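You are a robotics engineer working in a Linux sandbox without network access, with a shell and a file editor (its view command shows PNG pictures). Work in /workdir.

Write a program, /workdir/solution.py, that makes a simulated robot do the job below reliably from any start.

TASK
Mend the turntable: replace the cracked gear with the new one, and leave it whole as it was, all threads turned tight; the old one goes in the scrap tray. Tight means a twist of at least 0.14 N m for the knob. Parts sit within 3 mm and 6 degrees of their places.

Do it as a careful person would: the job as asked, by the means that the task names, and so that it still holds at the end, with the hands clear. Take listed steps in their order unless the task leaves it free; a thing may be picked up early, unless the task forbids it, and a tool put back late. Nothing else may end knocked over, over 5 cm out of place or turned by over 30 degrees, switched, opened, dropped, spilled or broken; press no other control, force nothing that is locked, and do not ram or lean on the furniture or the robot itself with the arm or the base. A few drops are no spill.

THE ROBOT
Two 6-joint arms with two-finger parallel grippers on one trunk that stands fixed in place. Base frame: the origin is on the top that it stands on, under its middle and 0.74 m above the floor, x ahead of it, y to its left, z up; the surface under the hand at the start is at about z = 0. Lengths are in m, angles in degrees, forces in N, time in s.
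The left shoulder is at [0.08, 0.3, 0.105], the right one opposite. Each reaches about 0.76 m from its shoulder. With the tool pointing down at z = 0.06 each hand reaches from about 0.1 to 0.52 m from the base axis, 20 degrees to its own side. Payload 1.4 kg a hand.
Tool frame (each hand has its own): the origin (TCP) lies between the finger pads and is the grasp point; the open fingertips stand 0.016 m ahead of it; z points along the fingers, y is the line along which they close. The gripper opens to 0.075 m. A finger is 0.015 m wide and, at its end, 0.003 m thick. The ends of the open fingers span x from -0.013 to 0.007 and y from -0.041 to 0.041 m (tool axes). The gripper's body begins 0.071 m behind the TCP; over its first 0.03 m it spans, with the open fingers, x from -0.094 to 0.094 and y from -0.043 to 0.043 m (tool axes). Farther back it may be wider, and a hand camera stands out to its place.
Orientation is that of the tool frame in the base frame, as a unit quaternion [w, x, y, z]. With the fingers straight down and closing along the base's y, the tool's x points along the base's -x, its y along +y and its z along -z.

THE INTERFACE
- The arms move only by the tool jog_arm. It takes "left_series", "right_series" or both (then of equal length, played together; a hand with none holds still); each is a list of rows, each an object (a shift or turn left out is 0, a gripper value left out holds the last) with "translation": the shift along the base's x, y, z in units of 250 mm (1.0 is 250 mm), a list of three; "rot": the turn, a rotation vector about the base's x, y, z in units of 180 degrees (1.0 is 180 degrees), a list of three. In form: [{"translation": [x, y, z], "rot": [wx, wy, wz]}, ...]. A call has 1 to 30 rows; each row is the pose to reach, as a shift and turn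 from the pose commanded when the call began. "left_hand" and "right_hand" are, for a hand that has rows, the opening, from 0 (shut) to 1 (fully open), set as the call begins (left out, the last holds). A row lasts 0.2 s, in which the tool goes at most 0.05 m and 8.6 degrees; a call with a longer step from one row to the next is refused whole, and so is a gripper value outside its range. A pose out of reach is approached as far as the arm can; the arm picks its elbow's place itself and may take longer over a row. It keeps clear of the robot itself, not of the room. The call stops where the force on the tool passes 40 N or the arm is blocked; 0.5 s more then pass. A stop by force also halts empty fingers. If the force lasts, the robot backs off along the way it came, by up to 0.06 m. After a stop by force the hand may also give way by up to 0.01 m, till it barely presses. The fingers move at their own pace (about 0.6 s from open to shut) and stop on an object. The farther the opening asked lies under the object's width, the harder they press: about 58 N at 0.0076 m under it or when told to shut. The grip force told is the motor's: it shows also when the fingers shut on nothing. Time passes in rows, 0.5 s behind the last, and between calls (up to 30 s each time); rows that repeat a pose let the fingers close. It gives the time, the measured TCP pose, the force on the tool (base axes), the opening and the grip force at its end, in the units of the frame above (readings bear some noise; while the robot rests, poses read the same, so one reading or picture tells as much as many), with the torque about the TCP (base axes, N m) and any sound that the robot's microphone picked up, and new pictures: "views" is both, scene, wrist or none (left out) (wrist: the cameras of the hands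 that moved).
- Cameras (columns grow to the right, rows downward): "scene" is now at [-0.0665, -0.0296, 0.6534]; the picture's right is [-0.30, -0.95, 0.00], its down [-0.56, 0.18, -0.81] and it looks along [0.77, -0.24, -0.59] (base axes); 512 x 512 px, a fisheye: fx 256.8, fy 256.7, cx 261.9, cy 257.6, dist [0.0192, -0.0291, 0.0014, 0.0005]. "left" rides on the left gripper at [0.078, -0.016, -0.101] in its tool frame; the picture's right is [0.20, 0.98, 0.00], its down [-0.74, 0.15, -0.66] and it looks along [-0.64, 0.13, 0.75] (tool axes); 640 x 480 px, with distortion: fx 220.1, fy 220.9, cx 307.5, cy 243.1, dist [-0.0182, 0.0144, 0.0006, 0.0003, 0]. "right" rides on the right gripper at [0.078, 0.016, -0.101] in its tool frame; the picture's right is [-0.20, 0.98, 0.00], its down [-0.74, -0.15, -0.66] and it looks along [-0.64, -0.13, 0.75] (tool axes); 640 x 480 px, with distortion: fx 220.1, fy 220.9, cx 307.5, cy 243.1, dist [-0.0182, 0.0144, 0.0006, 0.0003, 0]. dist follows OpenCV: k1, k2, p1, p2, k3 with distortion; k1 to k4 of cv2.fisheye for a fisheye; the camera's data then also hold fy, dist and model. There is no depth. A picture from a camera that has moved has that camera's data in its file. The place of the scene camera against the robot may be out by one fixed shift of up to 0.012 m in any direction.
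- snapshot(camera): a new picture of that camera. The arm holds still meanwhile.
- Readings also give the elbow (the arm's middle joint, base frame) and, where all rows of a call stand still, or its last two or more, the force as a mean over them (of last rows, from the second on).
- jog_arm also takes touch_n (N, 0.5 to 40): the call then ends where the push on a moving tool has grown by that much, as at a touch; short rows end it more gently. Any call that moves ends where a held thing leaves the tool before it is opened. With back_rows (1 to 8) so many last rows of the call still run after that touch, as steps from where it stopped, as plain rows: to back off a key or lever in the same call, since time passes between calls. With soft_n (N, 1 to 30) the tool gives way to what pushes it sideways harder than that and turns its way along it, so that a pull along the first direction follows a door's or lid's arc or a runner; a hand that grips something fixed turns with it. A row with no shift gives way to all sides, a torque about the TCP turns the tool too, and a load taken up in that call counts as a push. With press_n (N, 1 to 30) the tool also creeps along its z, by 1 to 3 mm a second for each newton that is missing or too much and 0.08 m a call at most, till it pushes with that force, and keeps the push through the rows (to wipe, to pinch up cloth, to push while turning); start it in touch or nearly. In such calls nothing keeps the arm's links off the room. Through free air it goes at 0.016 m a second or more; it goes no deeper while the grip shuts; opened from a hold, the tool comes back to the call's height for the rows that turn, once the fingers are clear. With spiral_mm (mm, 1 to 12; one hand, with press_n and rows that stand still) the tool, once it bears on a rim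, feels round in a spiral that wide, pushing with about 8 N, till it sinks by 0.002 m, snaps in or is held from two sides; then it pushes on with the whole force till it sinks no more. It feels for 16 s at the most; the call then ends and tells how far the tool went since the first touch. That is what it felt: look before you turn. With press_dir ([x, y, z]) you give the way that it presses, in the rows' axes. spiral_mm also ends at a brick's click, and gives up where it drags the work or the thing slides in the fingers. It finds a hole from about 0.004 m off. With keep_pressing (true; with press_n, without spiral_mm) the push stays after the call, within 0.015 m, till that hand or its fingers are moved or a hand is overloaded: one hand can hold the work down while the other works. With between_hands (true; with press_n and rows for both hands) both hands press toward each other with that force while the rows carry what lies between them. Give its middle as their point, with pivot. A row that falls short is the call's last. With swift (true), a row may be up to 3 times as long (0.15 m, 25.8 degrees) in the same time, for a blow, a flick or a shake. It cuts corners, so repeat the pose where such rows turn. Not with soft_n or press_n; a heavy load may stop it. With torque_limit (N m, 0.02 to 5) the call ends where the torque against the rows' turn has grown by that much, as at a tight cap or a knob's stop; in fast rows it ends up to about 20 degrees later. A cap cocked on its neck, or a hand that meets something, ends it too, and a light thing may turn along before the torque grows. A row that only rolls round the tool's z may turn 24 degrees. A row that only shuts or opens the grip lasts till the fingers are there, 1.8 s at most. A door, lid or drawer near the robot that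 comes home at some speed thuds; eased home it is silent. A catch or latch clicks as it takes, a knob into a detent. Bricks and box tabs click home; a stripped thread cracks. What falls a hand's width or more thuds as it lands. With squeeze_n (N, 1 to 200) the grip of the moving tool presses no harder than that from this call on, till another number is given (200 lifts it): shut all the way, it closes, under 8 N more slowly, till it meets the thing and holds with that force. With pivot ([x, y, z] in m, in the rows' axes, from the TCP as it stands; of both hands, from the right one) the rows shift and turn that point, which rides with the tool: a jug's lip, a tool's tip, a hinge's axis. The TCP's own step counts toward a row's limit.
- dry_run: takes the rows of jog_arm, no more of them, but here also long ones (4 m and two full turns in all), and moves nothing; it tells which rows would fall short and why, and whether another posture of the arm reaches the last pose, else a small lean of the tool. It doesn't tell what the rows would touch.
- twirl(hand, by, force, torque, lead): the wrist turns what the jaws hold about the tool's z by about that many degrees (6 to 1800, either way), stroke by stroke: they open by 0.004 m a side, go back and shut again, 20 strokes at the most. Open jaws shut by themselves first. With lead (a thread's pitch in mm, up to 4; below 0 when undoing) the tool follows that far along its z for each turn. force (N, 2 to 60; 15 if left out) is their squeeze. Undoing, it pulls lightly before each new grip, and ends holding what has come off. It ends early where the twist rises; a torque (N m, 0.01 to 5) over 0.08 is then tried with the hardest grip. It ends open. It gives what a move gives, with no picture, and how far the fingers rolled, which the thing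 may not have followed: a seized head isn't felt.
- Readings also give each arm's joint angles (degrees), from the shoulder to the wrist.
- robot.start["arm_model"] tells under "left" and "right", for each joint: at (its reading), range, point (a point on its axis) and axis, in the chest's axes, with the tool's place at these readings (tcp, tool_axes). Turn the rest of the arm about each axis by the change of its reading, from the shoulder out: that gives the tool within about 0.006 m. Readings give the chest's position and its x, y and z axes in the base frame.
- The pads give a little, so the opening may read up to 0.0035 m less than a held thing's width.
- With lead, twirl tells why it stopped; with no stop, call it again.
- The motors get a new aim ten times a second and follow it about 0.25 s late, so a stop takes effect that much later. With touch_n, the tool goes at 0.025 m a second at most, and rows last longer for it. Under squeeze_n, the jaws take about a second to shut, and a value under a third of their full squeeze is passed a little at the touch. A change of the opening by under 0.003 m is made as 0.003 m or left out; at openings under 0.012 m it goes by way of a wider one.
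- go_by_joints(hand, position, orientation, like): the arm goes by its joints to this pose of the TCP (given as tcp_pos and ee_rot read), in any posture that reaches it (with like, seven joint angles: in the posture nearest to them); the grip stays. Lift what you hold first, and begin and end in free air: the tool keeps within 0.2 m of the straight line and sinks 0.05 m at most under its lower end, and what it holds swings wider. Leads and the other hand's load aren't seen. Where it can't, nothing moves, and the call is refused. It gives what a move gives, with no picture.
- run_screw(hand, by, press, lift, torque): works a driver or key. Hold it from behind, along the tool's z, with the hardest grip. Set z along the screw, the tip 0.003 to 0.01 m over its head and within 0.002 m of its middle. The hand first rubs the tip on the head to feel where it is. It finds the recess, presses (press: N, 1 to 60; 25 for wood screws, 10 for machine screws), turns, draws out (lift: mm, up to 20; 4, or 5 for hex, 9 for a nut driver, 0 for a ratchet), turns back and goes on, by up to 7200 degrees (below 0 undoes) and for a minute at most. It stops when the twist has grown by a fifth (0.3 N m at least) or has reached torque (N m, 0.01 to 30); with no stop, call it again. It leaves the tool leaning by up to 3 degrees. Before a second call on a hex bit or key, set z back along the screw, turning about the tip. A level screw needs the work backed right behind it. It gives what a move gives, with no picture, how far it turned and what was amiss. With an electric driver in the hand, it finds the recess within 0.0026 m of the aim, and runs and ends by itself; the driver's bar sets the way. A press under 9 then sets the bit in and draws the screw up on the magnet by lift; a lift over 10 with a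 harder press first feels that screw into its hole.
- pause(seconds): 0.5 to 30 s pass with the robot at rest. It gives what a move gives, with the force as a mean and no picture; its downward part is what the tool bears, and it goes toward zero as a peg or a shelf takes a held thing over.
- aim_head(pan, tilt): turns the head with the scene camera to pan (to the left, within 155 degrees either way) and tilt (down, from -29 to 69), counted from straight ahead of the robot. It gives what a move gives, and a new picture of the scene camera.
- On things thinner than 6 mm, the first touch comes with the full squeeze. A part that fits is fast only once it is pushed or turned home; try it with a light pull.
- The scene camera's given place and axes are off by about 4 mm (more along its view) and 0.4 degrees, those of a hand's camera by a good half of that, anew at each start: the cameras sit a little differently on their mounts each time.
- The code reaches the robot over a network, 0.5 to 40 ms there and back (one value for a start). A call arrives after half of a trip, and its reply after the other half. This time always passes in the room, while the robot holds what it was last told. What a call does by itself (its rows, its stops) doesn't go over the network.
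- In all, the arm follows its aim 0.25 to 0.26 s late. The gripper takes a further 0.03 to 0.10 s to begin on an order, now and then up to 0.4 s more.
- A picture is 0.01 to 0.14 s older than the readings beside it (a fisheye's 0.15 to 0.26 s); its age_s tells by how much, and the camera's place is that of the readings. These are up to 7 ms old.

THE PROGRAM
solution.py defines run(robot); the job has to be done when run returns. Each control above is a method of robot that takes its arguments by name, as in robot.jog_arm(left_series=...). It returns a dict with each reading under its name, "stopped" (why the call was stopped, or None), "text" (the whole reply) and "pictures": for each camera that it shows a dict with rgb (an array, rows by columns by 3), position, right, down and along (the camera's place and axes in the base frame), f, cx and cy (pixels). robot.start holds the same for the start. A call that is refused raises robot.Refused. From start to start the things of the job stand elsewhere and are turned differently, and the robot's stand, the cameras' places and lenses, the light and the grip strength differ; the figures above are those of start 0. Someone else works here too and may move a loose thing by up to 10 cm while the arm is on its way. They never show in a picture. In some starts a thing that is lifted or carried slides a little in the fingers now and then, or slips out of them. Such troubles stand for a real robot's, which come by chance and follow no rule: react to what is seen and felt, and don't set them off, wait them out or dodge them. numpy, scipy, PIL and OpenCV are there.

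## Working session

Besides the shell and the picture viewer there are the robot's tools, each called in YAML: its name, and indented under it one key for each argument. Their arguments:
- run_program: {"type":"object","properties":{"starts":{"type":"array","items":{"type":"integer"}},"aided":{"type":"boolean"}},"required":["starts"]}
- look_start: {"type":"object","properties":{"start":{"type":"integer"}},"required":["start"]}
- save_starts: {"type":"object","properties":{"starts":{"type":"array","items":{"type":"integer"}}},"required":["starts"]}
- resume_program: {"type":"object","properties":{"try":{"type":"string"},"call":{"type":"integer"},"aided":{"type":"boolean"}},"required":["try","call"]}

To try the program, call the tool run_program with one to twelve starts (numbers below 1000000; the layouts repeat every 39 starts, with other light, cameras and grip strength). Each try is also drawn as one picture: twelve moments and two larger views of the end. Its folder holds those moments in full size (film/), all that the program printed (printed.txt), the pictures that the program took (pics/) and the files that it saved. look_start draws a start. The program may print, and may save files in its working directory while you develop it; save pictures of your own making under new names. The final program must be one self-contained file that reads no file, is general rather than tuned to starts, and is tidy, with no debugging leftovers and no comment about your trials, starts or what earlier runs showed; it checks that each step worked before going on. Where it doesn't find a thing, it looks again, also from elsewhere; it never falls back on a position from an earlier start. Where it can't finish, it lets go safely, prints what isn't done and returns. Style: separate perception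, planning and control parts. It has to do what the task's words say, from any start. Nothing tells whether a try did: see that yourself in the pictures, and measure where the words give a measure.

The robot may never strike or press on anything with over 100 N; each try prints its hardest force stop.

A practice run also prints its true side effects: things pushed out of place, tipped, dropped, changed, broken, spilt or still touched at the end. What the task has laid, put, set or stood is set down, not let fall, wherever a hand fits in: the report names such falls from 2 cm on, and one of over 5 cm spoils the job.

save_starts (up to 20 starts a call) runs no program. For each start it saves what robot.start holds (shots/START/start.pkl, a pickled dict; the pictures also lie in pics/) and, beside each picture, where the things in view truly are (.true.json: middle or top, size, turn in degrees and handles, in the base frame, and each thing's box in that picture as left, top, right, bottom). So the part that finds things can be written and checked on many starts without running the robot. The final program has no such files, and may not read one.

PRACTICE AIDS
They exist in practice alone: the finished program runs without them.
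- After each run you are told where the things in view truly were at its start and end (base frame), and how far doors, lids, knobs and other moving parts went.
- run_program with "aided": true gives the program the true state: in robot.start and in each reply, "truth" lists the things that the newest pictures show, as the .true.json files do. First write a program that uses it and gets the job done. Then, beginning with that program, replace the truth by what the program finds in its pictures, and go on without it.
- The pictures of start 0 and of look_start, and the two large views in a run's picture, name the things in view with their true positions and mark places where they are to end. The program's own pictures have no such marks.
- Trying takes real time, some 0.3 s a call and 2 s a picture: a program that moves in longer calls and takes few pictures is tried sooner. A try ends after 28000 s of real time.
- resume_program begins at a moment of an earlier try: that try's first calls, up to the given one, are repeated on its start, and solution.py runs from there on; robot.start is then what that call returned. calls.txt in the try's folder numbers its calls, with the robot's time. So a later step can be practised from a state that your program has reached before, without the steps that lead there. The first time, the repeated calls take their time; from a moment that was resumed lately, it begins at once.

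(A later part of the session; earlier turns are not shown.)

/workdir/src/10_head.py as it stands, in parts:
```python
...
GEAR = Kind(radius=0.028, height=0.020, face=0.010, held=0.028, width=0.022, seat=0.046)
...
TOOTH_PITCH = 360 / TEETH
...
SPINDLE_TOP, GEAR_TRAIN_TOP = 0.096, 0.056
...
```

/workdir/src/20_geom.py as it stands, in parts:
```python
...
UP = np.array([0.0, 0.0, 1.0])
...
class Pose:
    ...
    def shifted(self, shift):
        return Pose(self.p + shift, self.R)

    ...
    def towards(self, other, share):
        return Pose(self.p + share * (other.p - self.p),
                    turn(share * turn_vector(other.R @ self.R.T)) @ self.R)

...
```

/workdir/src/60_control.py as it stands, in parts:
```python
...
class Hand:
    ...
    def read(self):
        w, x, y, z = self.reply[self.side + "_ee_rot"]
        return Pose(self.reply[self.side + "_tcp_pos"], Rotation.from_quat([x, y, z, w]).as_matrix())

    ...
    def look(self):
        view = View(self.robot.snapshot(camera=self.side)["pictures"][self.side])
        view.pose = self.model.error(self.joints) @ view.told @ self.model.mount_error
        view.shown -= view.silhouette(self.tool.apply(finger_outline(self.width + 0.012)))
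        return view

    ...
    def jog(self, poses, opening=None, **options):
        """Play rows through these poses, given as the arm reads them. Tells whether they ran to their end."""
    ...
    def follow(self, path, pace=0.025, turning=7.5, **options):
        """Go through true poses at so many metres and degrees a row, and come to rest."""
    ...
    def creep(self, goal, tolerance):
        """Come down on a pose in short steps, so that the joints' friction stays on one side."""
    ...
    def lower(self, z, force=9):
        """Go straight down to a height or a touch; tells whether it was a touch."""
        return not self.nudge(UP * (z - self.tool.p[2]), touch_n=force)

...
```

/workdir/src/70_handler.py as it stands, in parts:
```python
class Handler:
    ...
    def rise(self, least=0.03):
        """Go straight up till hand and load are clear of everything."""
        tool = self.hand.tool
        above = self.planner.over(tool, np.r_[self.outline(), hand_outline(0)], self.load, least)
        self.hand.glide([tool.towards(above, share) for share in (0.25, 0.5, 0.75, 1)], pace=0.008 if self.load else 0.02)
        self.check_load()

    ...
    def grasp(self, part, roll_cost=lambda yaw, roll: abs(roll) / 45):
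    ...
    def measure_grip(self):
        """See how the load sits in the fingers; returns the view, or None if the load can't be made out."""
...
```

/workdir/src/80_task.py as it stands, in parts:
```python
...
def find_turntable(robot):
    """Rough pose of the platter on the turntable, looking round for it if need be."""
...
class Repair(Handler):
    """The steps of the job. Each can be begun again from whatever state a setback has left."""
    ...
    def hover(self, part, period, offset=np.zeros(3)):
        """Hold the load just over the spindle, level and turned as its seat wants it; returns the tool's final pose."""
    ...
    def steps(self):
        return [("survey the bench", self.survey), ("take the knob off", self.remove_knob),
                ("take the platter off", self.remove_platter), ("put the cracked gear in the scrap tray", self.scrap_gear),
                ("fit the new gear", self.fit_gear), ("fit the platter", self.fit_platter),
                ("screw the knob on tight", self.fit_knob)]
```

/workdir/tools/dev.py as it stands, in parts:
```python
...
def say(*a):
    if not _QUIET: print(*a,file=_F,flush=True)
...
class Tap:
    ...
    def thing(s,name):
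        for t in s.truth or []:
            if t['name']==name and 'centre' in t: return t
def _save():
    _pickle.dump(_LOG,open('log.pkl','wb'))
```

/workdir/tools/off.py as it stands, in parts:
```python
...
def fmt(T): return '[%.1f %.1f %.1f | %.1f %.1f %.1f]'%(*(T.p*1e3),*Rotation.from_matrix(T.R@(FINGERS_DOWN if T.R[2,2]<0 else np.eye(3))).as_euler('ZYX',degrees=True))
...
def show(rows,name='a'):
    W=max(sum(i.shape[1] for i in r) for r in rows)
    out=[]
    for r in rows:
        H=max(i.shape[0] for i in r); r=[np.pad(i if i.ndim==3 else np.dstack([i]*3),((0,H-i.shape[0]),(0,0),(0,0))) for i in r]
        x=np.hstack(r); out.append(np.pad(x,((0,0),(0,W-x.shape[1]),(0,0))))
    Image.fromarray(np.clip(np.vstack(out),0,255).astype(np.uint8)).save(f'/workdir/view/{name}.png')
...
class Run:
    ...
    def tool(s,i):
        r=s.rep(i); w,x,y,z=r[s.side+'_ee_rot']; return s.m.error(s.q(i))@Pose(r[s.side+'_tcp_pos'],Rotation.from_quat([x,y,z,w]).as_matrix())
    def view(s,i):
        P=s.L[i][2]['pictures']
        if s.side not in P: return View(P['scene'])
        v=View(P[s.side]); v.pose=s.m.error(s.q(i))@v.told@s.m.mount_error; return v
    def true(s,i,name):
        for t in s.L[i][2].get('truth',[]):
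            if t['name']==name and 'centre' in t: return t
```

```bash
cd /workdir; cat src/70_handler.py src/80_task.py
```

```text
class Handler:
    """Finds, grips, carries and sets down the parts with one hand."""
    PLAY = 0.016    # how much wider than a part the fingers open

    def __init__(self, robot, side):
        self.robot = robot
        self.hand = Hand(robot, side)
        self.work = Workplace(self.hand.model.foot)
        self.planner = Planner(self.hand.model, self.work)
        self.scene_shift = np.zeros(3)
        self.load = self.grip = None

    def look(self):
        view = self.hand.look()
        self.work.learn(view)
        return view

    def overlook(self):
        view = View(self.robot.snapshot(camera="scene")["pictures"]["scene"])
        view.pose = view.told.shifted(self.scene_shift)
        self.work.learn(view)
        return view

    def outline(self):
        if self.load:
            return np.r_[hand_outline(self.hand.width), self.grip.apply(part_outline(self.load.kind))]
        return hand_outline(self.hand.opening)

    def route(self, goal):
        return self.planner.route(self.hand.tool, goal, np.r_[self.outline(), hand_outline(0)], self.load)

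    def travel(self, goal):
        self.hand.glide(self.route(goal), pace=0.02 if self.load else 0.03)
        self.check_load()

    def go_over(self, stances, least):
        """Travel to above the first stance that the arm can take, and return that stance."""
        for stance in stances[:12]:
            above = self.planner.over(stance, np.r_[self.outline(), hand_outline(0)], self.load, least)
            if self.hand.can_follow(self.route(above) + [stance]):
                self.travel(above)
                return stance
        return None

    def rise(self, least=0.03):
        """Go straight up till hand and load are clear of everything."""
        tool = self.hand.tool
        above = self.planner.over(tool, np.r_[self.outline(), hand_outline(0)], self.load, least)
        self.hand.glide([tool.towards(above, share) for share in (0.25, 0.5, 0.75, 1)], pace=0.008 if self.load else 0.02)
        self.check_load()

    def lookouts(self):
        """Bring the hand to one place after another, from which the cameras see different parts of the bench."""
        for azimuth in (0, -35, 35, 70, -70):
            post = fingers_down(at_height(self.work.foot + direction(azimuth) * 0.24, 0.14), azimuth)
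            if self.hand.can_follow(self.route(post)):
                self.travel(post)
                yield

    def guesses(self, part):
        """Places where a part that isn't where it was last seen may be, one after another."""
        last, tried = part.pose.p if part.pose else self.work.foot, []
        for _ in chain([None], self.lookouts()):
            spots = part.spot(self.overlook(), self.work.foot, 0.55) + part.spot(self.look(), self.hand.tool.p * [1, 1, 0], 0.25)
            spots = [spot for spot in spots if gap(spot.p, last) < 0.25 or not part.pose]
            for spot in spots[:3]:
                if all(gap(spot.p, other) > 0.02 for other in tried):
                    tried.append(spot.p)
                    yield spot

    def measure(self, part, search):
        pose = part.find(self.look(), self.work.resting_frames(part), search)
        part.pose = pose or part.pose
        return pose is not None

    def reach_for(self, part, roll_cost):
        """Bring the open fingers round a part, following it if it has been moved."""
        self.hand.set_fingers(part.kind.width + self.PLAY)
        guesses = self.guesses(part)
        for _ in range(14):
            expected = part.pose
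            stance = self.go_over(self.planner.grasps(part, self.outline(), roll_cost), 0.04)
            if not (stance and self.measure(part, 0.12)):
                part.pose = next(guesses, None) or expected
                if part.pose is expected:
                    break
                continue
            if np.linalg.norm(part.pose.p - expected.p) > 0.01 or abs(part.pose.tilt - expected.tilt) > 3:
                continue
            stance, expected = stance.shifted(part.pose.p - expected.p), part.pose
            self.hand.glide([stance.shifted(UP * 0.015)], pace=0.015)
            if self.measure(part, 0.015) and np.linalg.norm(part.pose.p - expected.p) < 0.004:
                return self.hand.creep(stance.shifted(part.pose.p - expected.p), 0.001)
            self.rise()
        raise Setback(f"the {part.name} was not found at rest within reach")

    def holds(self, part):
        return -0.005 < self.hand.width - part.kind.width < 0.003

    def grasp(self, part, roll_cost=lambda yaw, roll: abs(roll) / 45):
        self.reach_for(part, roll_cost)
        self.hand.set_fingers(0)
        if not self.holds(part):
            self.hand.set_fingers(part.kind.width + self.PLAY)
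            self.rise()
            raise Setback(f"the fingers missed the {part.name}")
        self.take(part)

    def take(self, part):
        """Count a part that the fingers have shut on as the load; they have drawn it into their middle."""
        self.load, self.grip = part, self.hand.tool.inverse() @ part.pose
        self.grip.p[1] = 0

    def check_load(self):
        if self.load:
            part = self.load
            part.pose = self.hand.tool @ self.grip
            if not self.holds(part):
                self.load = None
                raise Setback(f"the {part.name} slipped out of the fingers")

    def measure_grip(self):
        """See how the load sits in the fingers; returns the view, or None if the load can't be made out."""
        view, tool = self.look(), self.hand.tool
        pivot = tool @ Pose(UP * 0.01)
        frames = [pivot @ Pose(R=turn([0, pitch, 0])) @ pivot.inverse() @ tool @ self.grip for pitch in (0, -9, 9)]
        pose = self.load.find(view, frames[:1] if self.load.kind is KNOB else frames, 0.015)
        if pose:
            self.load.pose, self.grip = pose, tool.inverse() @ pose
        return view if pose else None

    def release(self):
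        part = self.load
        part.pose, self.load = self.hand.tool @ self.grip, None
        self.hand.set_fingers(part.kind.width + self.PLAY)
        self.rise(0.04)

    def set_down(self, stance):
        """Lower the load till it is felt to stand, and let it go."""
        self.hand.glide([stance.shifted(UP * 0.022)], pace=0.012)
        self.check_load()
        self.hand.correct(stance.shifted(UP * 0.018))
        touched = any(self.hand.lower(stance.p[2] - 0.008) and self.hand.tool.p[2] < stance.p[2] + 0.008
                      for _ in range(2))
        self.check_load()
        if not touched:
            self.rise()
            raise Setback(f"the {self.load.name} didn't come to stand where it should")
        self.release()


# -------------------------------------------------------------------- task

def find_turntable(robot):
    """Rough pose of the platter on the turntable, looking round for it if need be."""
    for pan in (None, 0, -45, 45, -90, 90):
        reply = robot.start if pan is None else robot.aim_head(pan=pan, tilt=55)
        view = View(reply["pictures"]["scene"])
        score, platter = spot_platter(view, Pose([0.3, 0, PLATTER.seat]), 0.6)
        if score > 0.45 and spot_discs(view, Pose(at_height(platter.p, KNOB.seat)), 0.02, KNOB, "red", 0.4):
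            return platter
    return None


class Repair(Handler):
    """The steps of the job. Each can be begun again from whatever state a setback has left."""
    STROKE = 90    # the hand rolls this far to either side as it works the knob

    def __init__(self, robot, platter):
        super().__init__(robot, "left" if platter.p[1] > 0 else "right")
        self.work.platter.pose = platter
        self.seats = {}
        self.strokes = 0

    @property
    def spindle(self):
        return self.work.housing.p

    @property
    def facing(self):
        return self.planner.azimuth(self.work.platter.pose.p if self.work.housing is None else self.spindle)

    def seated(self, part, play=0.003):
        seat = self.seats[part.kind]
        return np.linalg.norm(part.pose.p - seat.p) < play and part.pose.tilt < 4

    def calibrate(self):
        """Learn the errors of the arm's readings from views of the platter's markers."""
        hand, platter, facing = self.hand, self.work.platter, self.facing
        reach = min(0.28, gap(platter.pose.p, self.work.foot))
        azimuth = self.planner.azimuth(hand.tool.p)
        hand.glide([fingers_down(at_height(self.work.foot + direction(azimuth) * reach, 0.155), azimuth)])
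        sightings, views = [], []
        for out, z, roll, lean in ((0, 0.15, 0, 0), (0, 0.15, 70, 0), (0.02, 0.2, 0, 15), (0, 0.15, -70, 0),
                                   (0, 0.138, 0, 0)):
            point = at_height(platter.pose.p + direction(facing) * out, z)
            hand.follow([fingers_down(point, facing + roll, lean)])
            hand.nudge(np.zeros(3))
            view = hand.look()
            seen = platter.find(view, [platter.pose], 0.06)
            if seen:
                sightings.append((hand.joints, view.told, view.pose.inverse() @ seen))
                platter.pose = hand.model.calibrate(sightings, level(at_height(seen.p, PLATTER.seat), seen.yaw))
                views.append((hand.joints, view))
        if len(sightings) < 4:
            raise Setback("the platter's markers could not be made out")
        for joints, view in views:
            view.pose = hand.model.error(joints) @ view.told @ hand.model.mount_error
            self.work.learn(view)
        return [view for _, view in views]

    def survey(self):
        work = self.work
        aim = (work.platter.pose.p + work.foot + [0.2, 0, 0]) / 2
        first = View(self.robot.aim_head(pan=heading(aim), tilt=60)["pictures"]["scene"])
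        score, rough = spot_platter(first, work.platter.pose, 0.04)
        views = self.calibrate()
        platter = work.platter.pose
        self.scene_shift = platter.p - rough.p if score > 0.4 else np.zeros(3)
        first.pose = first.told.shifted(self.scene_shift)
        work.learn(first)
        work.housing = level(at_height(platter.p, 0), housing_yaw(views, platter.p))
        work.knob.pose = level(at_height(platter.p, KNOB.seat))
        self.seats = {PLATTER: platter, KNOB: work.knob.pose, GEAR: level(at_height(platter.p, GEAR.seat))}
        for _ in chain([None], self.lookouts()):
            for view in (self.overlook(), first):
                work.tray = work.tray or find_tray(view, work.foot, 0.55)
                work.new_gear.pose = work.new_gear.pose or next(iter(work.new_gear.spot(view, work.foot, 0.5)), None)
            if work.tray and work.new_gear.pose:
                return
        raise Setback("the scrap tray or the new gear is nowhere to be seen")

    def roll_to(self, roll, z, rest=None, turning=20, **options):
        """Roll the hand about the spindle, with the underside of the knob that it grips at height z."""
        start = wrap(tool_yaw(self.hand.tool) - self.facing)
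        path = [level(at_height(self.spindle, z), self.facing + angle) @ (rest or grip_pose(KNOB))
                for angle in np.linspace(start, roll, int(abs(roll - start) / 15) + 2)[1:]]
        return self.hand.follow(path, turning=turning, swift=turning > 8, **options)

    def swing_back(self, roll, z):
        self.hand.set_fingers(KNOB.width + self.PLAY)
        if not self.roll_to(roll, z):
            raise Setback("the hand was stopped as it swung back")
        self.hand.aim = self.hand.aim.towards(self.hand.read, 0.3)

    def close_on_knob(self, **options):
        self.hand.set_fingers(0, **options)
        if not self.holds(self.work.knob):
            raise Setback("the fingers missed the knob")

    def comes_up(self):
        """Pull lightly on what the fingers hold, and go back down if it is fast."""
        z = self.hand.tool.p[2]
        self.hand.nudge(UP * 0.005, pace=0.006)
        if self.hand.tool.p[2] - z > 0.0025:
            return True
        self.hand.nudge(-UP * 0.005, pace=0.006)
        return False

    def unscrew(self):
        knob = self.work.knob
        self.reach_for(knob, lambda yaw, roll: abs(roll + self.STROKE) / 5)
        for _ in range(30):
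            z = KNOB.seat + self.strokes * THREAD_PITCH / 2
            self.close_on_knob()
            self.roll_to(self.STROKE, z + THREAD_PITCH / 2)
            self.strokes += 1
            if self.comes_up():
                knob.pose = self.hand.tool @ grip_pose(KNOB).inverse()
                return self.take(knob)
            self.swing_back(-self.STROKE, z + THREAD_PITCH / 2)
        raise Setback("the knob doesn't come off")

    def on_spindle(self, part):
        return gap(part.pose.p, self.spindle) < 0.006 and part.pose.p[2] < SPINDLE_TOP

    def park(self, part, reserved=()):
        self.measure_grip()
        self.overlook()
        for point in self.planner.parking(part, reserved):
            stance = self.go_over(self.planner.set_downs(part, self.grip, self.outline(), point, False), 0.03)
            if stance:
                before = self.grip
                self.measure_grip()
                self.set_down(stance @ before @ self.grip.inverse() if self.grip.angle(before) > 7 else stance)
                self.measure(part, 0.03)
                return
        raise Setback(f"there is no room to set the {part.name} down")

    def remove_knob(self):
        knob = self.work.knob
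        if not self.load:
            self.unscrew()
        self.rise()
        reserved = [Solid(Pose(point), (PLATTER.radius,), PLATTER.height)
                    for point in self.planner.parking(self.work.platter)[:1]]
        self.park(knob, reserved)

    def remove_platter(self):
        if not self.load:
            self.grasp(self.work.platter)
        self.rise()
        self.park(self.work.platter)

    def scrap_gear(self):
        work, gear = self.work, self.work.old_gear
        if not self.load:
            first = gear.pose is None
            gear.pose = gear.pose or self.seats[GEAR]
            self.grasp(gear)
            if first:
                seen = gear.pose
                self.measure_grip()
                self.seats[GEAR] = level(seen.p, gear.pose.yaw)
        self.rise()
        self.measure_grip()
        work.tray = find_tray(self.overlook(), work.tray.p, 0.15) or work.tray
        for _ in range(6):
            tray = work.tray
            stance = self.go_over(self.planner.set_downs(gear, self.grip, self.outline(), tray.p + UP * TRAY_FLOOR, True), 0.03)
            hidden = (self.hand.tool @ self.grip).apply(cylinder(GEAR.radius + 0.002, 0, GEAR.height))
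            work.tray = find_tray(self.look(), tray.p, 0.12, hidden) or tray
            if gap(work.tray.p, tray.p) < 0.008:
                break
        self.set_down(stance)
        self.measure(gear, 0.03)

    def hover(self, part, period, offset=np.zeros(3)):
        """Hold the load just over the spindle, level and turned as its seat wants it; returns the tool's final pose."""
        seat = self.seats[part.kind]
        for rise in (0.016, None):
            rest = self.grip.inverse()
            roll = wrap(seat.yaw + tool_yaw(rest) - self.facing, period) if period else self.STROKE
            tool = level(seat.p + offset, self.facing + np.clip(roll, -105, 105) - tool_yaw(rest)) @ rest
            above = tool.shifted(UP * (SPINDLE_TOP + 0.003 - seat.p[2]))
            if rise:
                self.travel(above.shifted(UP * rise))
                self.measure_grip()
        self.hand.creep(above, 0.0005)
        return tool

    def slide_on(self, part, period):
        tool = self.hover(part, period)
        self.hand.lower(tool.p[2] - 0.004, 12)
        self.check_load()
        if self.hand.tool.p[2] - tool.p[2] > 0.003:
            raise Setback(f"the {part.name} didn't go down the spindle")
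        self.release()
        if not (self.measure(part, 0.01) and self.seated(part)):
            raise Setback(f"the {part.name} doesn't sit in its place")

    def fit_gear(self):
        if not self.load:
            self.grasp(self.work.new_gear)
        self.rise()
        self.slide_on(self.work.new_gear, TOOTH_PITCH)

    def fit_platter(self):
        platter = self.work.platter
        if not self.load:
            turned = self.seats[PLATTER].yaw - self.facing
            self.grasp(platter, lambda yaw, roll: abs(wrap(yaw - platter.pose.yaw + turned)) / 30)
        self.rise()
        self.slide_on(platter, 360)

    def fit_knob(self):
        pass

    def steps(self):
        return [("survey the bench", self.survey), ("take the knob off", self.remove_knob),
                ("take the platter off", self.remove_platter), ("put the cracked gear in the scrap tray", self.scrap_gear),
                ("fit the new gear", self.fit_gear), ("fit the platter", self.fit_platter),
                ("screw the knob on tight", self.fit_knob)]
```

```bash
cd /workdir; cat tools/dev.py tools/mk.sh tools/x6.py tools/off.py; cat resume.txt 2>/dev/null; ls runs 2>/dev/null | tail; ls -d */
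```

```text
# ======================= development harness
import pickle as _pickle, time as _time
np.set_printoptions(precision=4,suppress=True,linewidth=200)
_LOG=[]; _F=open('dev.txt','w')
_QUIET=False
def say(*a):
    if not _QUIET: print(*a,file=_F,flush=True)
def fmt(T): return '[%.1f %.1f %.1f | %.1f %.1f %.1f]'%(*(T.p*1e3),*Rotation.from_matrix(T.R@(FINGERS_DOWN if T.R[2,2]<0 else np.eye(3))).as_euler('ZYX',degrees=True))
_BORING=('time','left_','right_','chest','head pan','left joints allow','right joints allow')
class Tap:
    def __init__(s,robot):
        s._r=robot; s.start=robot.start; s.Refused=robot.Refused; s.n=0; s.side='right'; s.old=[]
        if robot.start.get('time',1)>0:
            t,n=open('/workdir/resume.txt').read().split()
            s.old=_pickle.load(open('/workdir/runs/%s/log.pkl'%t,'rb'))[:int(n)+1]; s.start=s.old[0][2]
        _LOG.append(('start',{},s.start)); s.truth=s.start.get('truth')
    def __getattr__(s,name):
        f=getattr(s._r,name)
        def g(**kw):
            global _QUIET
            _QUIET=s.n+1<len(s.old)-1
            if s.n+1<len(s.old):
                assert s.old[s.n+1][0]==name,(s.n,name,s.old[s.n+1][0]); r=s.old[s.n+1][2]
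            else: r=f(**kw)
            s.n+=1; _LOG.append((name,kw,r)); s.truth=r.get('truth',s.truth)
            for sd in('left','right'):
                if sd+'_series' in kw or kw.get('hand')==sd: s.side=sd
            sd=s.side
            if sd+'_tcp_pos' in r:
                w,x,y,z=r[sd+'_ee_rot']
                extra=[l.replace('the force on the tool changed by as much as was asked','TOUCH').replace("the commanded pose now lies on the row's line, as far along as the tool got",'aim on line').replace(' (%s hand)'%sd,'') for l in r['text'].split('\n') if not l.startswith(_BORING) and not l.startswith('truth')]
                say('  #%d %s t=%.1f'%(s.n,name,r['time']),' '.join('%s=%s'%(k.replace(sd+'_',''),len(v) if 'series' in k else (round(v,3) if isinstance(v,float) else v)) for k,v in kw.items()),fmt(Pose(r[sd+'_tcp_pos'],Rotation.from_quat([x,y,z,w]).as_matrix())),'F',r[sd+'_contact_force'],'Mz',r[sd+'_moment'][2],'w %.1f'%(r[sd+'_width']*1e3),r[sd+'_gripper_force'],*extra)
            elif name!='snapshot': say('  #%d %s'%(s.n,name),r['text'][:300])
            return r
        return g
    def thing(s,name):
        for t in s.truth or []:
            if t['name']==name and 'centre' in t: return t
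def _save():
    _pickle.dump(_LOG,open('log.pkl','wb'))
#!/bin/bash
cd /workdir; cat src/*.py tools/dev.py "$@" > solution.py; python3 -m py_compile solution.py
def main(robot):
    job=Repair(robot,find_turntable(robot)); h=job.hand; w=job.work
    def tr(n,tag=''):
        h.look(); k=robot.thing(n); say('>',tag,n,k and (k['centre'],k['yaw'],k['tilt']),fmt(h.tool)); return k
    for name,step in job.steps():
        say('>> STEP',name,robot.n)
        for i in range(3):
            try: step(); break
            except Setback as e: say('>> SETBACK',e)
        else: return
        say('>',*[(p.name,p.pose and fmt(p.pose)) for p in (w.knob,w.platter,w.old_gear,w.new_gear)],w.tray and fmt(w.tray))
        H=w.heights(); cv2.imwrite('map_%d.png'%robot.n,np.clip(np.sqrt(H/0.3)*255,0,255)[::-1,::-1].astype(np.uint8))
    job.grasp(w.knob); job.rise(); tr('knob'); tool=job.hover(w.knob,None); tr('knob','hover'); say('>> CALL',robot.n)
    h.lower(tool.p[2],8); tr('knob','lowered'); z=(h.tool@job.grip).p[2]-0.001
    rest=job.grip.inverse(); rest=level((0,0,0),-tool_yaw(rest))@rest
    job.roll_to(-90,z,rest,torque_limit=0.25); tr('knob','turned')
    if job.comes_up(): say('> came up'); return
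    job.load=None
    for i in range(1,job.strokes-3):
        job.swing_back(90,z-0.0005*i); job.close_on_knob(); job.roll_to(-90,z-0.0005*(i+1),torque_limit=0.25)
    tr('knob','fast'); say('>> CALL',robot.n)
def run(robot):
    try: main(Tap(robot))
    finally: _save()
import glob,pickle,sys,os,json
_src=''.join(open(f).read() for f in sorted(glob.glob('/workdir/src/*.py')))
exec(compile(_src,'src','exec'))
from PIL import Image
np.set_printoptions(precision=4,suppress=True,linewidth=200)
def fmt(T): return '[%.1f %.1f %.1f | %.1f %.1f %.1f]'%(*(T.p*1e3),*Rotation.from_matrix(T.R@(FINGERS_DOWN if T.R[2,2]<0 else np.eye(3))).as_euler('ZYX',degrees=True))
def load(run): return pickle.load(open(f'/workdir/runs/{run}/log.pkl','rb'))
def shot(s): return pickle.load(open(f'/workdir/shots/{s}/start.pkl','rb'))
def truth(s):
    th={}
    for c in ('scene','left','right'):
        for t in json.load(open(f'/workdir/shots/{s}/pics/000_{c}.true.json'))['things']:
            if 'centre' in t and (t['name']!='leaflet' or 'leaflet' not in th or abs(t['centre'][1]-th['marker platter']['centre'][1])<abs(th['leaflet']['centre'][1]-th['marker platter']['centre'][1])): th[t['name']]=t
    return th
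STARTS=[s for s in range(39) if s not in(7,8)]
def show(rows,name='a'):
    W=max(sum(i.shape[1] for i in r) for r in rows)
    out=[]
    for r in rows:
        H=max(i.shape[0] for i in r); r=[np.pad(i if i.ndim==3 else np.dstack([i]*3),((0,H-i.shape[0]),(0,0),(0,0))) for i in r]
        x=np.hstack(r); out.append(np.pad(x,((0,0),(0,W-x.shape[1]),(0,0))))
    Image.fromarray(np.clip(np.vstack(out),0,255).astype(np.uint8)).save(f'/workdir/view/{name}.png')
def top(v,frame,half,step): return v.sample(v.rgb,plane_grid(frame,half,step))[::-1,::-1].copy()
class Run:
    def __init__(s,name,side=None,cal=5):
        s.L=L=load(name)
        s.side=side or [l[1]['camera'] for l in L if l[0]=='snapshot' and l[1]['camera']!='scene'][0]
        s.snaps=[i for i,l in enumerate(L) if l[0]=='snapshot' and l[1]['camera']==s.side]
        s.m=ArmModel(L[0][2],s.side); t=truth(int(name.split('start')[1])%39)['marker platter']
        s.platter=level(at_height(t['centre'],PLATTER.seat),t['yaw']+90); S=[]
        for i in s.snaps[:cal]:
            v=s.view(i); p=find_platter(v,[s.platter],0.06)
            if p is None: continue
            S.append((s.q(i),v.told,v.pose.inverse()@p)); s.platter=s.m.calibrate(S,s.platter)
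    def rep(s,i):
        while s.side+'_joint angles' not in s.L[i][2]: i-=1
        return s.L[i][2]
    def q(s,i): return np.array(s.rep(i)[s.side+'_joint angles'])[JOINTS]
    def tool(s,i):
        r=s.rep(i); w,x,y,z=r[s.side+'_ee_rot']; return s.m.error(s.q(i))@Pose(r[s.side+'_tcp_pos'],Rotation.from_quat([x,y,z,w]).as_matrix())
    def view(s,i):
        P=s.L[i][2]['pictures']
        if s.side not in P: return View(P['scene'])
        v=View(P[s.side]); v.pose=s.m.error(s.q(i))@v.told@s.m.mount_error; return v
    def true(s,i,name):
        for t in s.L[i][2].get('truth',[]):
            if t['name']==name and 'centre' in t: return t
007_start0 132
004_start4
005_start0
006_start0
007_start0
008_start0
009_start0
010_start0
011_start0
012_start0
013_start0
__pycache__/
pics/
runs/
shots/
src/
start0/
tools/
view/
```

```bash
cd /workdir; ls runs/013_start0 runs/013_start0/film; awk '/STEP fit the new gear/{f=1} f' runs/013_start0/dev.txt | cut -c1-230 | head -70; cat runs/013_start0/printed.txt | head
```

```text
runs/013_start0:
calls.txt
dev.txt
film
film.png
log.pkl
map_114.png
map_137.png
map_164.png
map_18.png
pics
printed.txt
solution.py

runs/013_start0/film:
00_0s.png
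01_18s.png
02_36s.png
03_60s.png
04_76s.png
05_94s.png
06_113s.png
07_135s.png
08_159s.png
09_194s.png
10_220s.png
11_253s.png
>> STEP fit the new gear 164
  #165 jog_arm t=210.7 series=1 hand=0.507 [398.8 -296.6 79.0 | 6.1 -29.6 -0.5] F [0.6, 0.3, -3.0] Mz -0.01 w 37.8 0.0
  #166 dry_run every row is in reach
  #167 jog_arm t=213.1 series=7 [261.5 -345.6 67.4 | -8.5 0.8 2.5] F [2.2, 0.1, 0.7] Mz -0.03 w 37.8 0.1
  #169 dry_run right hand would fall short: row 9 (row 9: the arm would meet the robot's body; short by 0.038 m and 0.0 degrees; no clear posture reaches the last pose from here; it does with the tool turned by [-8.0, 13.0, 1.0] d
  #170 dry_run right hand would fall short: row 9 (row 9: the arm would meet the robot's body; short by 0.032 m and 0.0 degrees; no clear posture reaches the last pose from here; it does with the tool turned by [0.0, 15.0, 1.0] de
  #171 dry_run every row is in reach
  #172 jog_arm t=215.4 series=4 [199.4 -344.4 67.1 | -27.4 1.2 2.2] F [4.0, -0.1, 1.3] Mz 0.03 w 37.8 0.1
  #174 jog_arm t=216.8 series=3 [196.4 -343.2 44.2 | -27.7 1.8 2.1] F [1.7, 0.2, 2.1] Mz 0.04 w 37.8 0.0
  #176 jog_arm t=218.0 series=3 [203.0 -343.9 36.7 | -28.4 0.8 2.2] F [-0.3, -0.2, 1.5] Mz 0.05 w 37.8 0.1
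  #177 jog_arm t=219.0 series=2 [202.0 -343.3 33.2 | -28.4 0.9 2.1] F [-0.3, -1.6, 2.2] Mz 0.05 w 37.8 0.0
  #178 jog_arm t=220.0 series=2 [201.9 -344.0 30.2 | -28.6 0.8 2.3] F [-0.4, 0.8, 2.2] Mz -0.04 w 37.8 0.0
  #179 jog_arm t=221.0 series=2 [202.5 -344.1 28.8 | -28.5 1.1 2.3] F [0.6, 0.9, 3.7] Mz -0.04 w 37.8 0.2
  #180 jog_arm t=221.9 series=1 hand=0.0 [202.3 -344.1 28.7 | -28.4 1.1 2.3] F [1.1, -0.4, 3.5] Mz -0.03 w 20.6 57.9
  #181 jog_arm t=223.9 series=7 [203.9 -343.9 72.1 | -28.2 0.7 2.4] F [0.0, -1.6, -3.1] Mz 0.0 w 20.6 58.0
  #182 jog_arm t=228.0 series=17 [280.7 -96.9 143.3 | 47.7 -0.4 3.6] F [-4.1, -4.5, -3.5] Mz -0.07 w 20.6 58.4
  #184 jog_arm t=229.2 series=3 [276.8 -100.2 136.9 | 47.8 0.9 3.7] F [0.5, 1.2, 1.8] Mz -0.05 w 20.6 57.8
  #185 jog_arm t=230.2 series=2 [278.9 -98.3 131.4 | 48.0 0.5 3.6] F [0.3, -0.5, 2.1] Mz -0.02 w 20.6 57.6
  #186 jog_arm t=231.2 series=2 [278.9 -98.9 127.6 | 48.0 0.6 3.7] F [1.4, 1.1, 2.0] Mz -0.02 w 20.6 58.2
  #187 jog_arm t=232.1 series=2 [278.8 -98.1 126.8 | 48.2 0.2 3.6] F [5.4, 4.3, 1.3] Mz -0.03 w 20.6 57.9
  #188 jog_arm t=233.9 series=16 touch_n=12 [277.1 -99.2 116.1 | 48.2 -0.1 3.6] F [-5.2, -4.4, -1.5] Mz -0.02 w 20.6 57.8 stopped in row 6: TOUCH; aim on line
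>> SETBACK the new gear didn't go down the spindle
  #189 jog_arm t=235.5 series=5 [280.3 -96.9 146.5 | 48.4 -0.9 3.6] F [-4.7, -5.4, -4.1] Mz -0.02 w 20.6 57.7
  #190 jog_arm t=236.5 series=2 [280.2 -97.1 143.8 | 48.4 -0.2 3.5] F [-3.9, -3.5, -2.7] Mz 0.0 w 20.6 58.1
  #192 jog_arm t=237.8 series=3 [277.6 -99.9 135.8 | 48.2 1.1 3.8] F [0.2, -0.2, 0.0] Mz 0.03 w 20.6 57.8
  #193 jog_arm t=238.7 series=2 [278.5 -97.5 129.9 | 47.6 0.5 3.7] F [4.3, 4.5, 1.8] Mz 0.01 w 20.6 58.0
  #194 jog_arm t=239.7 series=2 [278.2 -99.0 127.2 | 47.4 0.4 3.7] F [3.9, 3.7, 1.6] Mz 0.01 w 20.6 58.0
  #195 jog_arm t=240.6 series=2 [279.2 -97.1 128.2 | 47.5 -0.1 3.6] F [-1.6, -1.5, -1.7] Mz 0.0 w 20.6 58.2
  #196 jog_arm t=241.5 series=2 [280.0 -98.0 128.2 | 48.2 -0.1 3.7] F [-2.9, -2.5, -1.8] Mz -0.05 w 20.6 57.9
  #197 jog_arm t=242.5 series=2 [278.7 -98.2 127.0 | 48.4 0.3 3.6] F [1.3, 1.0, 3.3] Mz 0.05 w 20.6 58.2
  #198 jog_arm t=244.2 series=16 touch_n=12 [276.9 -99.0 116.2 | 48.5 0.7 3.6] F [-3.9, -4.5, -1.4] Mz 0.0 w 20.6 58.1 stopped in row 6: TOUCH; aim on line
>> SETBACK the new gear didn't go down the spindle
  #199 jog_arm t=245.8 series=5 [279.3 -97.4 146.2 | 48.6 0.1 3.4] F [-4.5, -5.0, -3.0] Mz -0.03 w 20.6 57.8
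  #200 jog_arm t=246.8 series=2 [279.2 -99.5 144.2 | 48.2 0.5 3.5] F [-3.9, -2.4, -1.1] Mz 0.03 w 20.6 57.9
  #202 jog_arm t=248.1 series=3 [278.5 -98.9 133.9 | 48.0 0.7 3.6] F [3.6, 3.3, 1.8] Mz 0.05 w 20.6 57.9
  #203 jog_arm t=249.1 series=2 [279.2 -98.6 131.4 | 47.8 0.2 3.8] F [4.2, 4.4, 2.2] Mz 0.07 w 20.6 57.9
  #204 jog_arm t=250.0 series=2 [277.6 -97.3 128.7 | 47.8 0.2 3.7] F [2.4, 2.1, -0.1] Mz 0.01 w 20.6 57.7
  #205 jog_arm t=251.0 series=2 [278.5 -98.5 127.2 | 47.5 0.2 3.7] F [2.1, 1.6, 0.0] Mz -0.03 w 20.6 58.1
  #206 jog_arm t=252.8 series=16 touch_n=12 [278.0 -99.0 115.9 | 47.6 0.3 3.6] F [-5.1, -3.9, -1.7] Mz 0.05 w 20.6 57.6 stopped in row 6: TOUCH; aim on line
>> SETBACK the new gear didn't go down the spindle
```

View /workdir/start0/pics/000_scene.png

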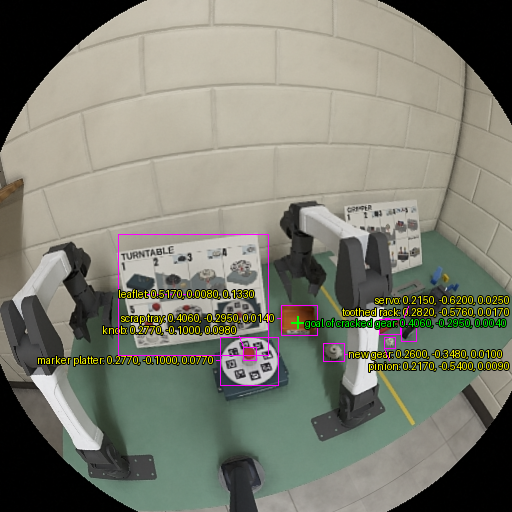

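```bash
cd /workdir; ls runs/013_start0/pics | tail -12; cat > /tmp/a.py <<'E'
exec(open('/workdir/tools/off.py').read())
R=Run('013_start0')
print(R.snaps, fmt(R.platter))
for i in R.snaps[-8:]:
    print(i, fmt(R.tool(i)), [ (n,R.true(i,n) and (R.true(i,n)['centre'],R.true(i,n)['yaw'],R.true(i,n)['tilt'])) for n in ('new gear','cracked gear')])
for i in (187,188,198,206): print(i,fmt(R.tool(i)))
print(R.L[188][2]['text'])
show([[R.view(i).rgb for i in R.snaps[-2:]]])
E
python3 /tmp/a.py
```

```text
194_right.json
194_right.png
199_right.json
199_right.png
201_right.json
201_right.png
210_right.json
210_right.png
219_right.json
219_right.png
230_right.json
230_right.png
[5, 8, 11, 14, 17, 22, 24, 104, 108, 114, 118, 120, 127, 131, 137, 141, 143, 149, 151, 155, 158, 164, 168, 173, 175, 183, 191, 201] [282.4 -100.3 66.0 | -1.2 0.0 0.0]
158 [400.1 -298.6 81.7 | 0.4 -29.4 0.0] [('new gear', ([0.26, -0.348, 0.01], -39.0, 0)), ('cracked gear', ([0.405, -0.297, 0.066], -128.0, 29))]
164 [401.9 -299.3 80.0 | 0.2 -30.3 0.0] [('new gear', ([0.26, -0.348, 0.01], -39.0, 0)), ('cracked gear', ([0.414, -0.295, 0.014], -131.0, 0))]
168 [263.1 -349.0 67.1 | -13.5 0.4 0.0] [('new gear', ([0.204, -0.346, 0.01], -41.0, 0)), ('cracked gear', ([0.414, -0.295, 0.014], -131.0, 0))]
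173 [201.1 -348.3 66.4 | -32.5 0.4 -0.1] [('new gear', ([0.204, -0.346, 0.01], -41.0, 0)), ('cracked gear', ([0.414, -0.295, 0.014], -131.0, 0))]
175 [198.1 -347.1 43.5 | -32.8 1.0 -0.2] [('new gear', ([0.204, -0.346, 0.01], -41.0, 0)), ('cracked gear', ([0.414, -0.295, 0.014], -131.0, 0))]
183 [284.3 -97.6 143.0 | 42.6 -0.7 1.2] [('new gear', ([0.279, -0.096, 0.125], 35.0, 1)), ('cracked gear', ([0.414, -0.295, 0.014], -131.0, 0))]
191 [283.7 -97.9 143.6 | 43.4 -0.4 1.2] [('new gear', ([0.279, -0.096, 0.125], 35.0, 1)), ('cracked gear', ([0.414, -0.295, 0.014], -131.0, 0))]
201 [282.7 -100.3 143.9 | 43.2 0.2 1.1] [('new gear', ([0.277, -0.099, 0.126], 35.0, 0)), ('cracked gear', ([0.414, -0.295, 0.014], -131.0, 0))]
187 [282.3 -98.9 126.5 | 43.1 -0.1 1.2]
188 [280.7 -99.9 115.8 | 43.1 -0.3 1.2]
198 [280.5 -99.7 115.9 | 43.4 0.4 1.1]
206 [281.6 -99.7 115.6 | 42.5 0.0 1.2]
time: 233.9
left_tcp_pos: [0.3991, 0.2967, 0.1296]
left_ee_rot: [0.003, -0.004, 1.0, -0.004]
left_contact_force: [-0.1, -0.6, 0.1]
left_moment: [0.02, -0.02, 0.02]
left_width: 0.075
left_gripper_force: 0.1
left_joint angles: [0.2, 24.8, 0.0, 73.1, 81.7, 89.6, 0.7]
left_elbow: [0.1909, 0.299, 0.3449]
right_tcp_pos: [0.2771, -0.0992, 0.1161]
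right_ee_rot: [-0.012, -0.408, 0.912, 0.029]
right_contact_force: [-5.2, -4.4, -1.5]
right_moment: [0.05, -0.05, -0.02]
right_width: 0.0206
right_gripper_force: 57.8
right_joint angles: [41.7, 15.0, 0.0, 89.6, 75.7, 86.4, -6.5]
right_elbow: [0.1261, -0.2411, 0.3601]
right joints allow a turn about the tool's z of: [130.0, -110.0]
chest position: [-0.0001, -0.0, 0.1051]
chest axes: [[1.0, 0.0, 0.0], [0.0, 1.0, 0.0], [0.0, 0.0, 1.0]]
head pan, tilt: [-36.8, 59.9]
stopped in row 6 (right hand): the force on the tool changed by as much as was asked; the commanded pose now lies on the row's line, as far along as the tool got
```

View /workdir/runs/013_start0/film.png

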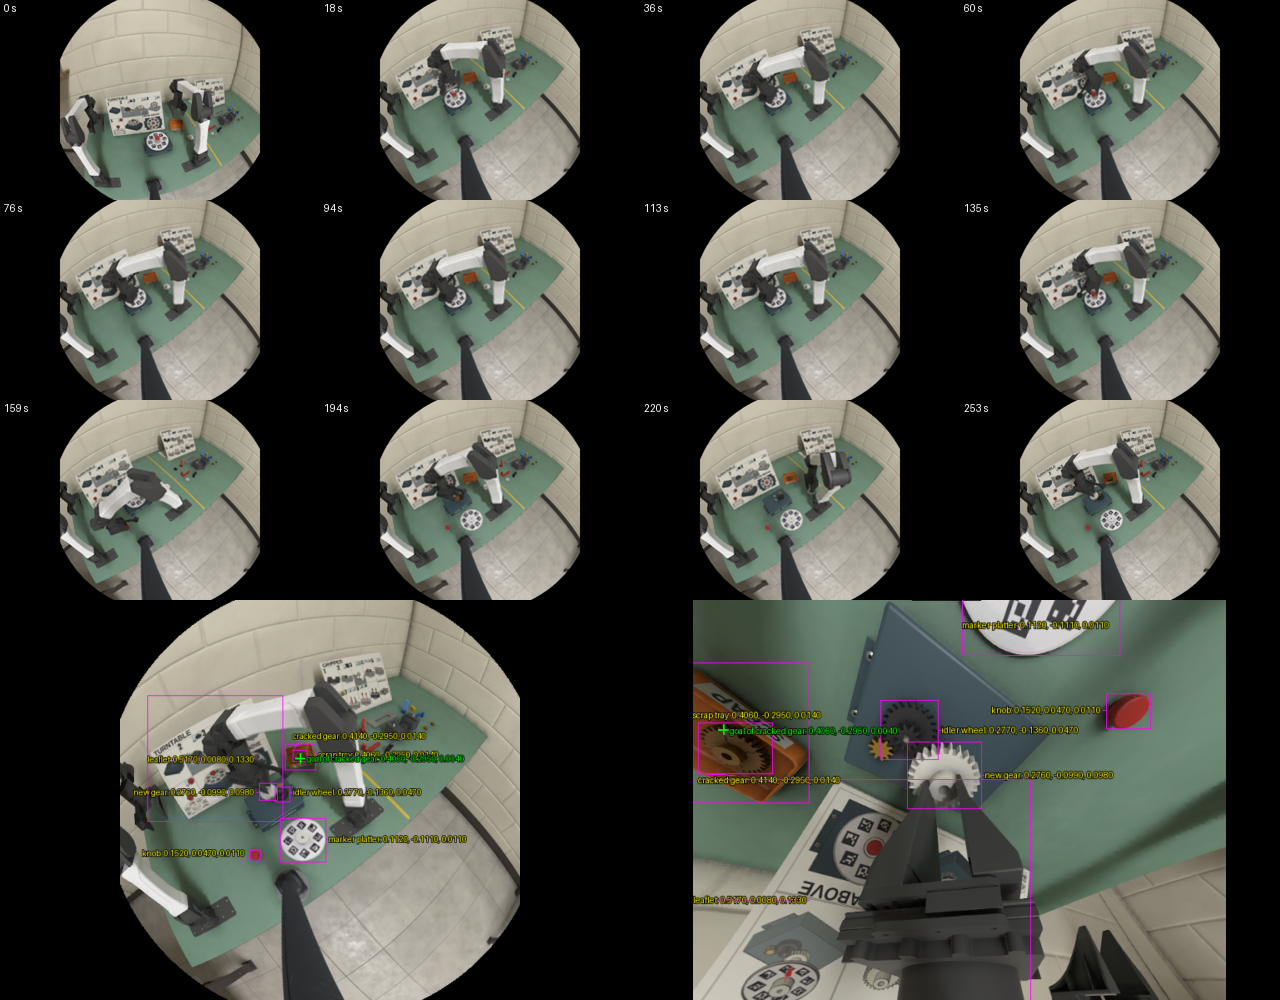

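```bash
cd /workdir; cat > tools/x7.py <<'E'
def main(robot):
    job=Repair(robot,find_turntable(robot)); h=job.hand; w=job.work
    def tr(n,tag=''):
        h.look(); k=robot.thing(n); say('>',tag,n,k and (k['centre'],k['yaw'],k['tilt']),fmt(h.tool)); return k
    for name,step in job.steps()[:4]: step()
    job.grasp(w.new_gear); job.rise()
    tool=job.hover(w.new_gear,TOOTH_PITCH)
    say('>> CALL',robot.n,fmt(tool),fmt(job.grip),fmt(job.seats[GEAR]))
    above=tool.shifted(UP*(SPINDLE_TOP+0.003-GEAR.seat))
    for off,mm in (((0,0),3),((1.5,0),3),((-1.5,0),3),((0,2.5),4),((-2.5,-2),5),((0,-1),2)):
        say('>> TRIAL',off,mm)
        if off!=(0,0): h.creep(above.shifted(np.r_[off,0]*1e-3),0.0005)
        tr('new gear','hover')
        t=h.lower(tool.p[2]-0.004,12); tr('new gear','low')
        if h.tool.p[2]-tool.p[2]>0.02:
            h.jog([h.aim]*2,press_n=8,spiral_mm=mm,press_dir=[0,0,-1]); h.aim=h.read; tr('new gear','spiral')
        job.measure_grip(); say('> grip',fmt(job.grip))
        t=h.tool
        h.follow([t.towards(above.shifted(UP*0.012),s) for s in (.25,.5,.75,1)],pace=0.008)
def run(robot):
    try: main(Tap(robot))
    finally: _save()
E
tools/mk.sh tools/x7.py; echo "013_start0 187" > resume.txt; sed -n '185,190p' runs/013_start0/calls.txt | cut -c1-150
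```

```text
185 230.2 s jog_arm
186 231.2 s jog_arm
187 232.1 s jog_arm
188 233.9 s jog_arm
189 235.5 s jog_arm
190 236.5 s jog_arm
```

resume_program:
  try: "013_start0"
  call: 187
  aided: true

```text
start 0: the program ran to its end; ended at 371 s after 65 calls; force stops 0; side effects: turn gear is still touched; picture: runs/014_start0/film.png
truly, at the start (base frame, m): new gear middle [0.26, -0.348, 0.01], turned -39.0 degrees; marker platter middle [0.277, -0.1, 0.077], turned -90.0 degrees; knob middle [0.277, -0.1, 0.098], turned -90.0 degrees; scrap tray top [0.406, -0.295, 0.004], turned -112.0 degrees; scrap tray middle [0.406, -0.295, 0.014], turned -112.0 degrees; rubber pad middle [0.367, -0.535, 0.012], turned -75.0 degrees; leaflet middle [0.517, 0.008, 0.133], turned -95.0 degrees; toothed rack middle [0.282, -0.576, 0.017], turned -85.0 degrees; pinion middle [0.217, -0.54, 0.009], turned 0.0 degrees; gripper finger middle [0.377, -0.615, 0.043], turned -100.0 degrees; servo middle [0.215, -0.62, 0.025], turned -78.0 degrees
truly, at the end (base frame, m): idler wheel middle [0.277, -0.136, 0.047], turned -90.0 degrees; new gear middle [0.28, -0.095, 0.118], turned 33.0 degrees; marker platter middle [0.112, -0.111, 0.011], turned -74.0 degrees; knob middle [0.152, 0.047, 0.011], turned -6.0 degrees; cracked gear middle [0.414, -0.295, 0.014], turned -131.0 degrees; scrap tray top [0.406, -0.295, 0.004], turned -112.0 degrees; leaflet middle [0.517, 0.008, 0.133], turned -95.0 degrees; scrap tray middle [0.406, -0.295, 0.014], turned -112.0 degrees
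```

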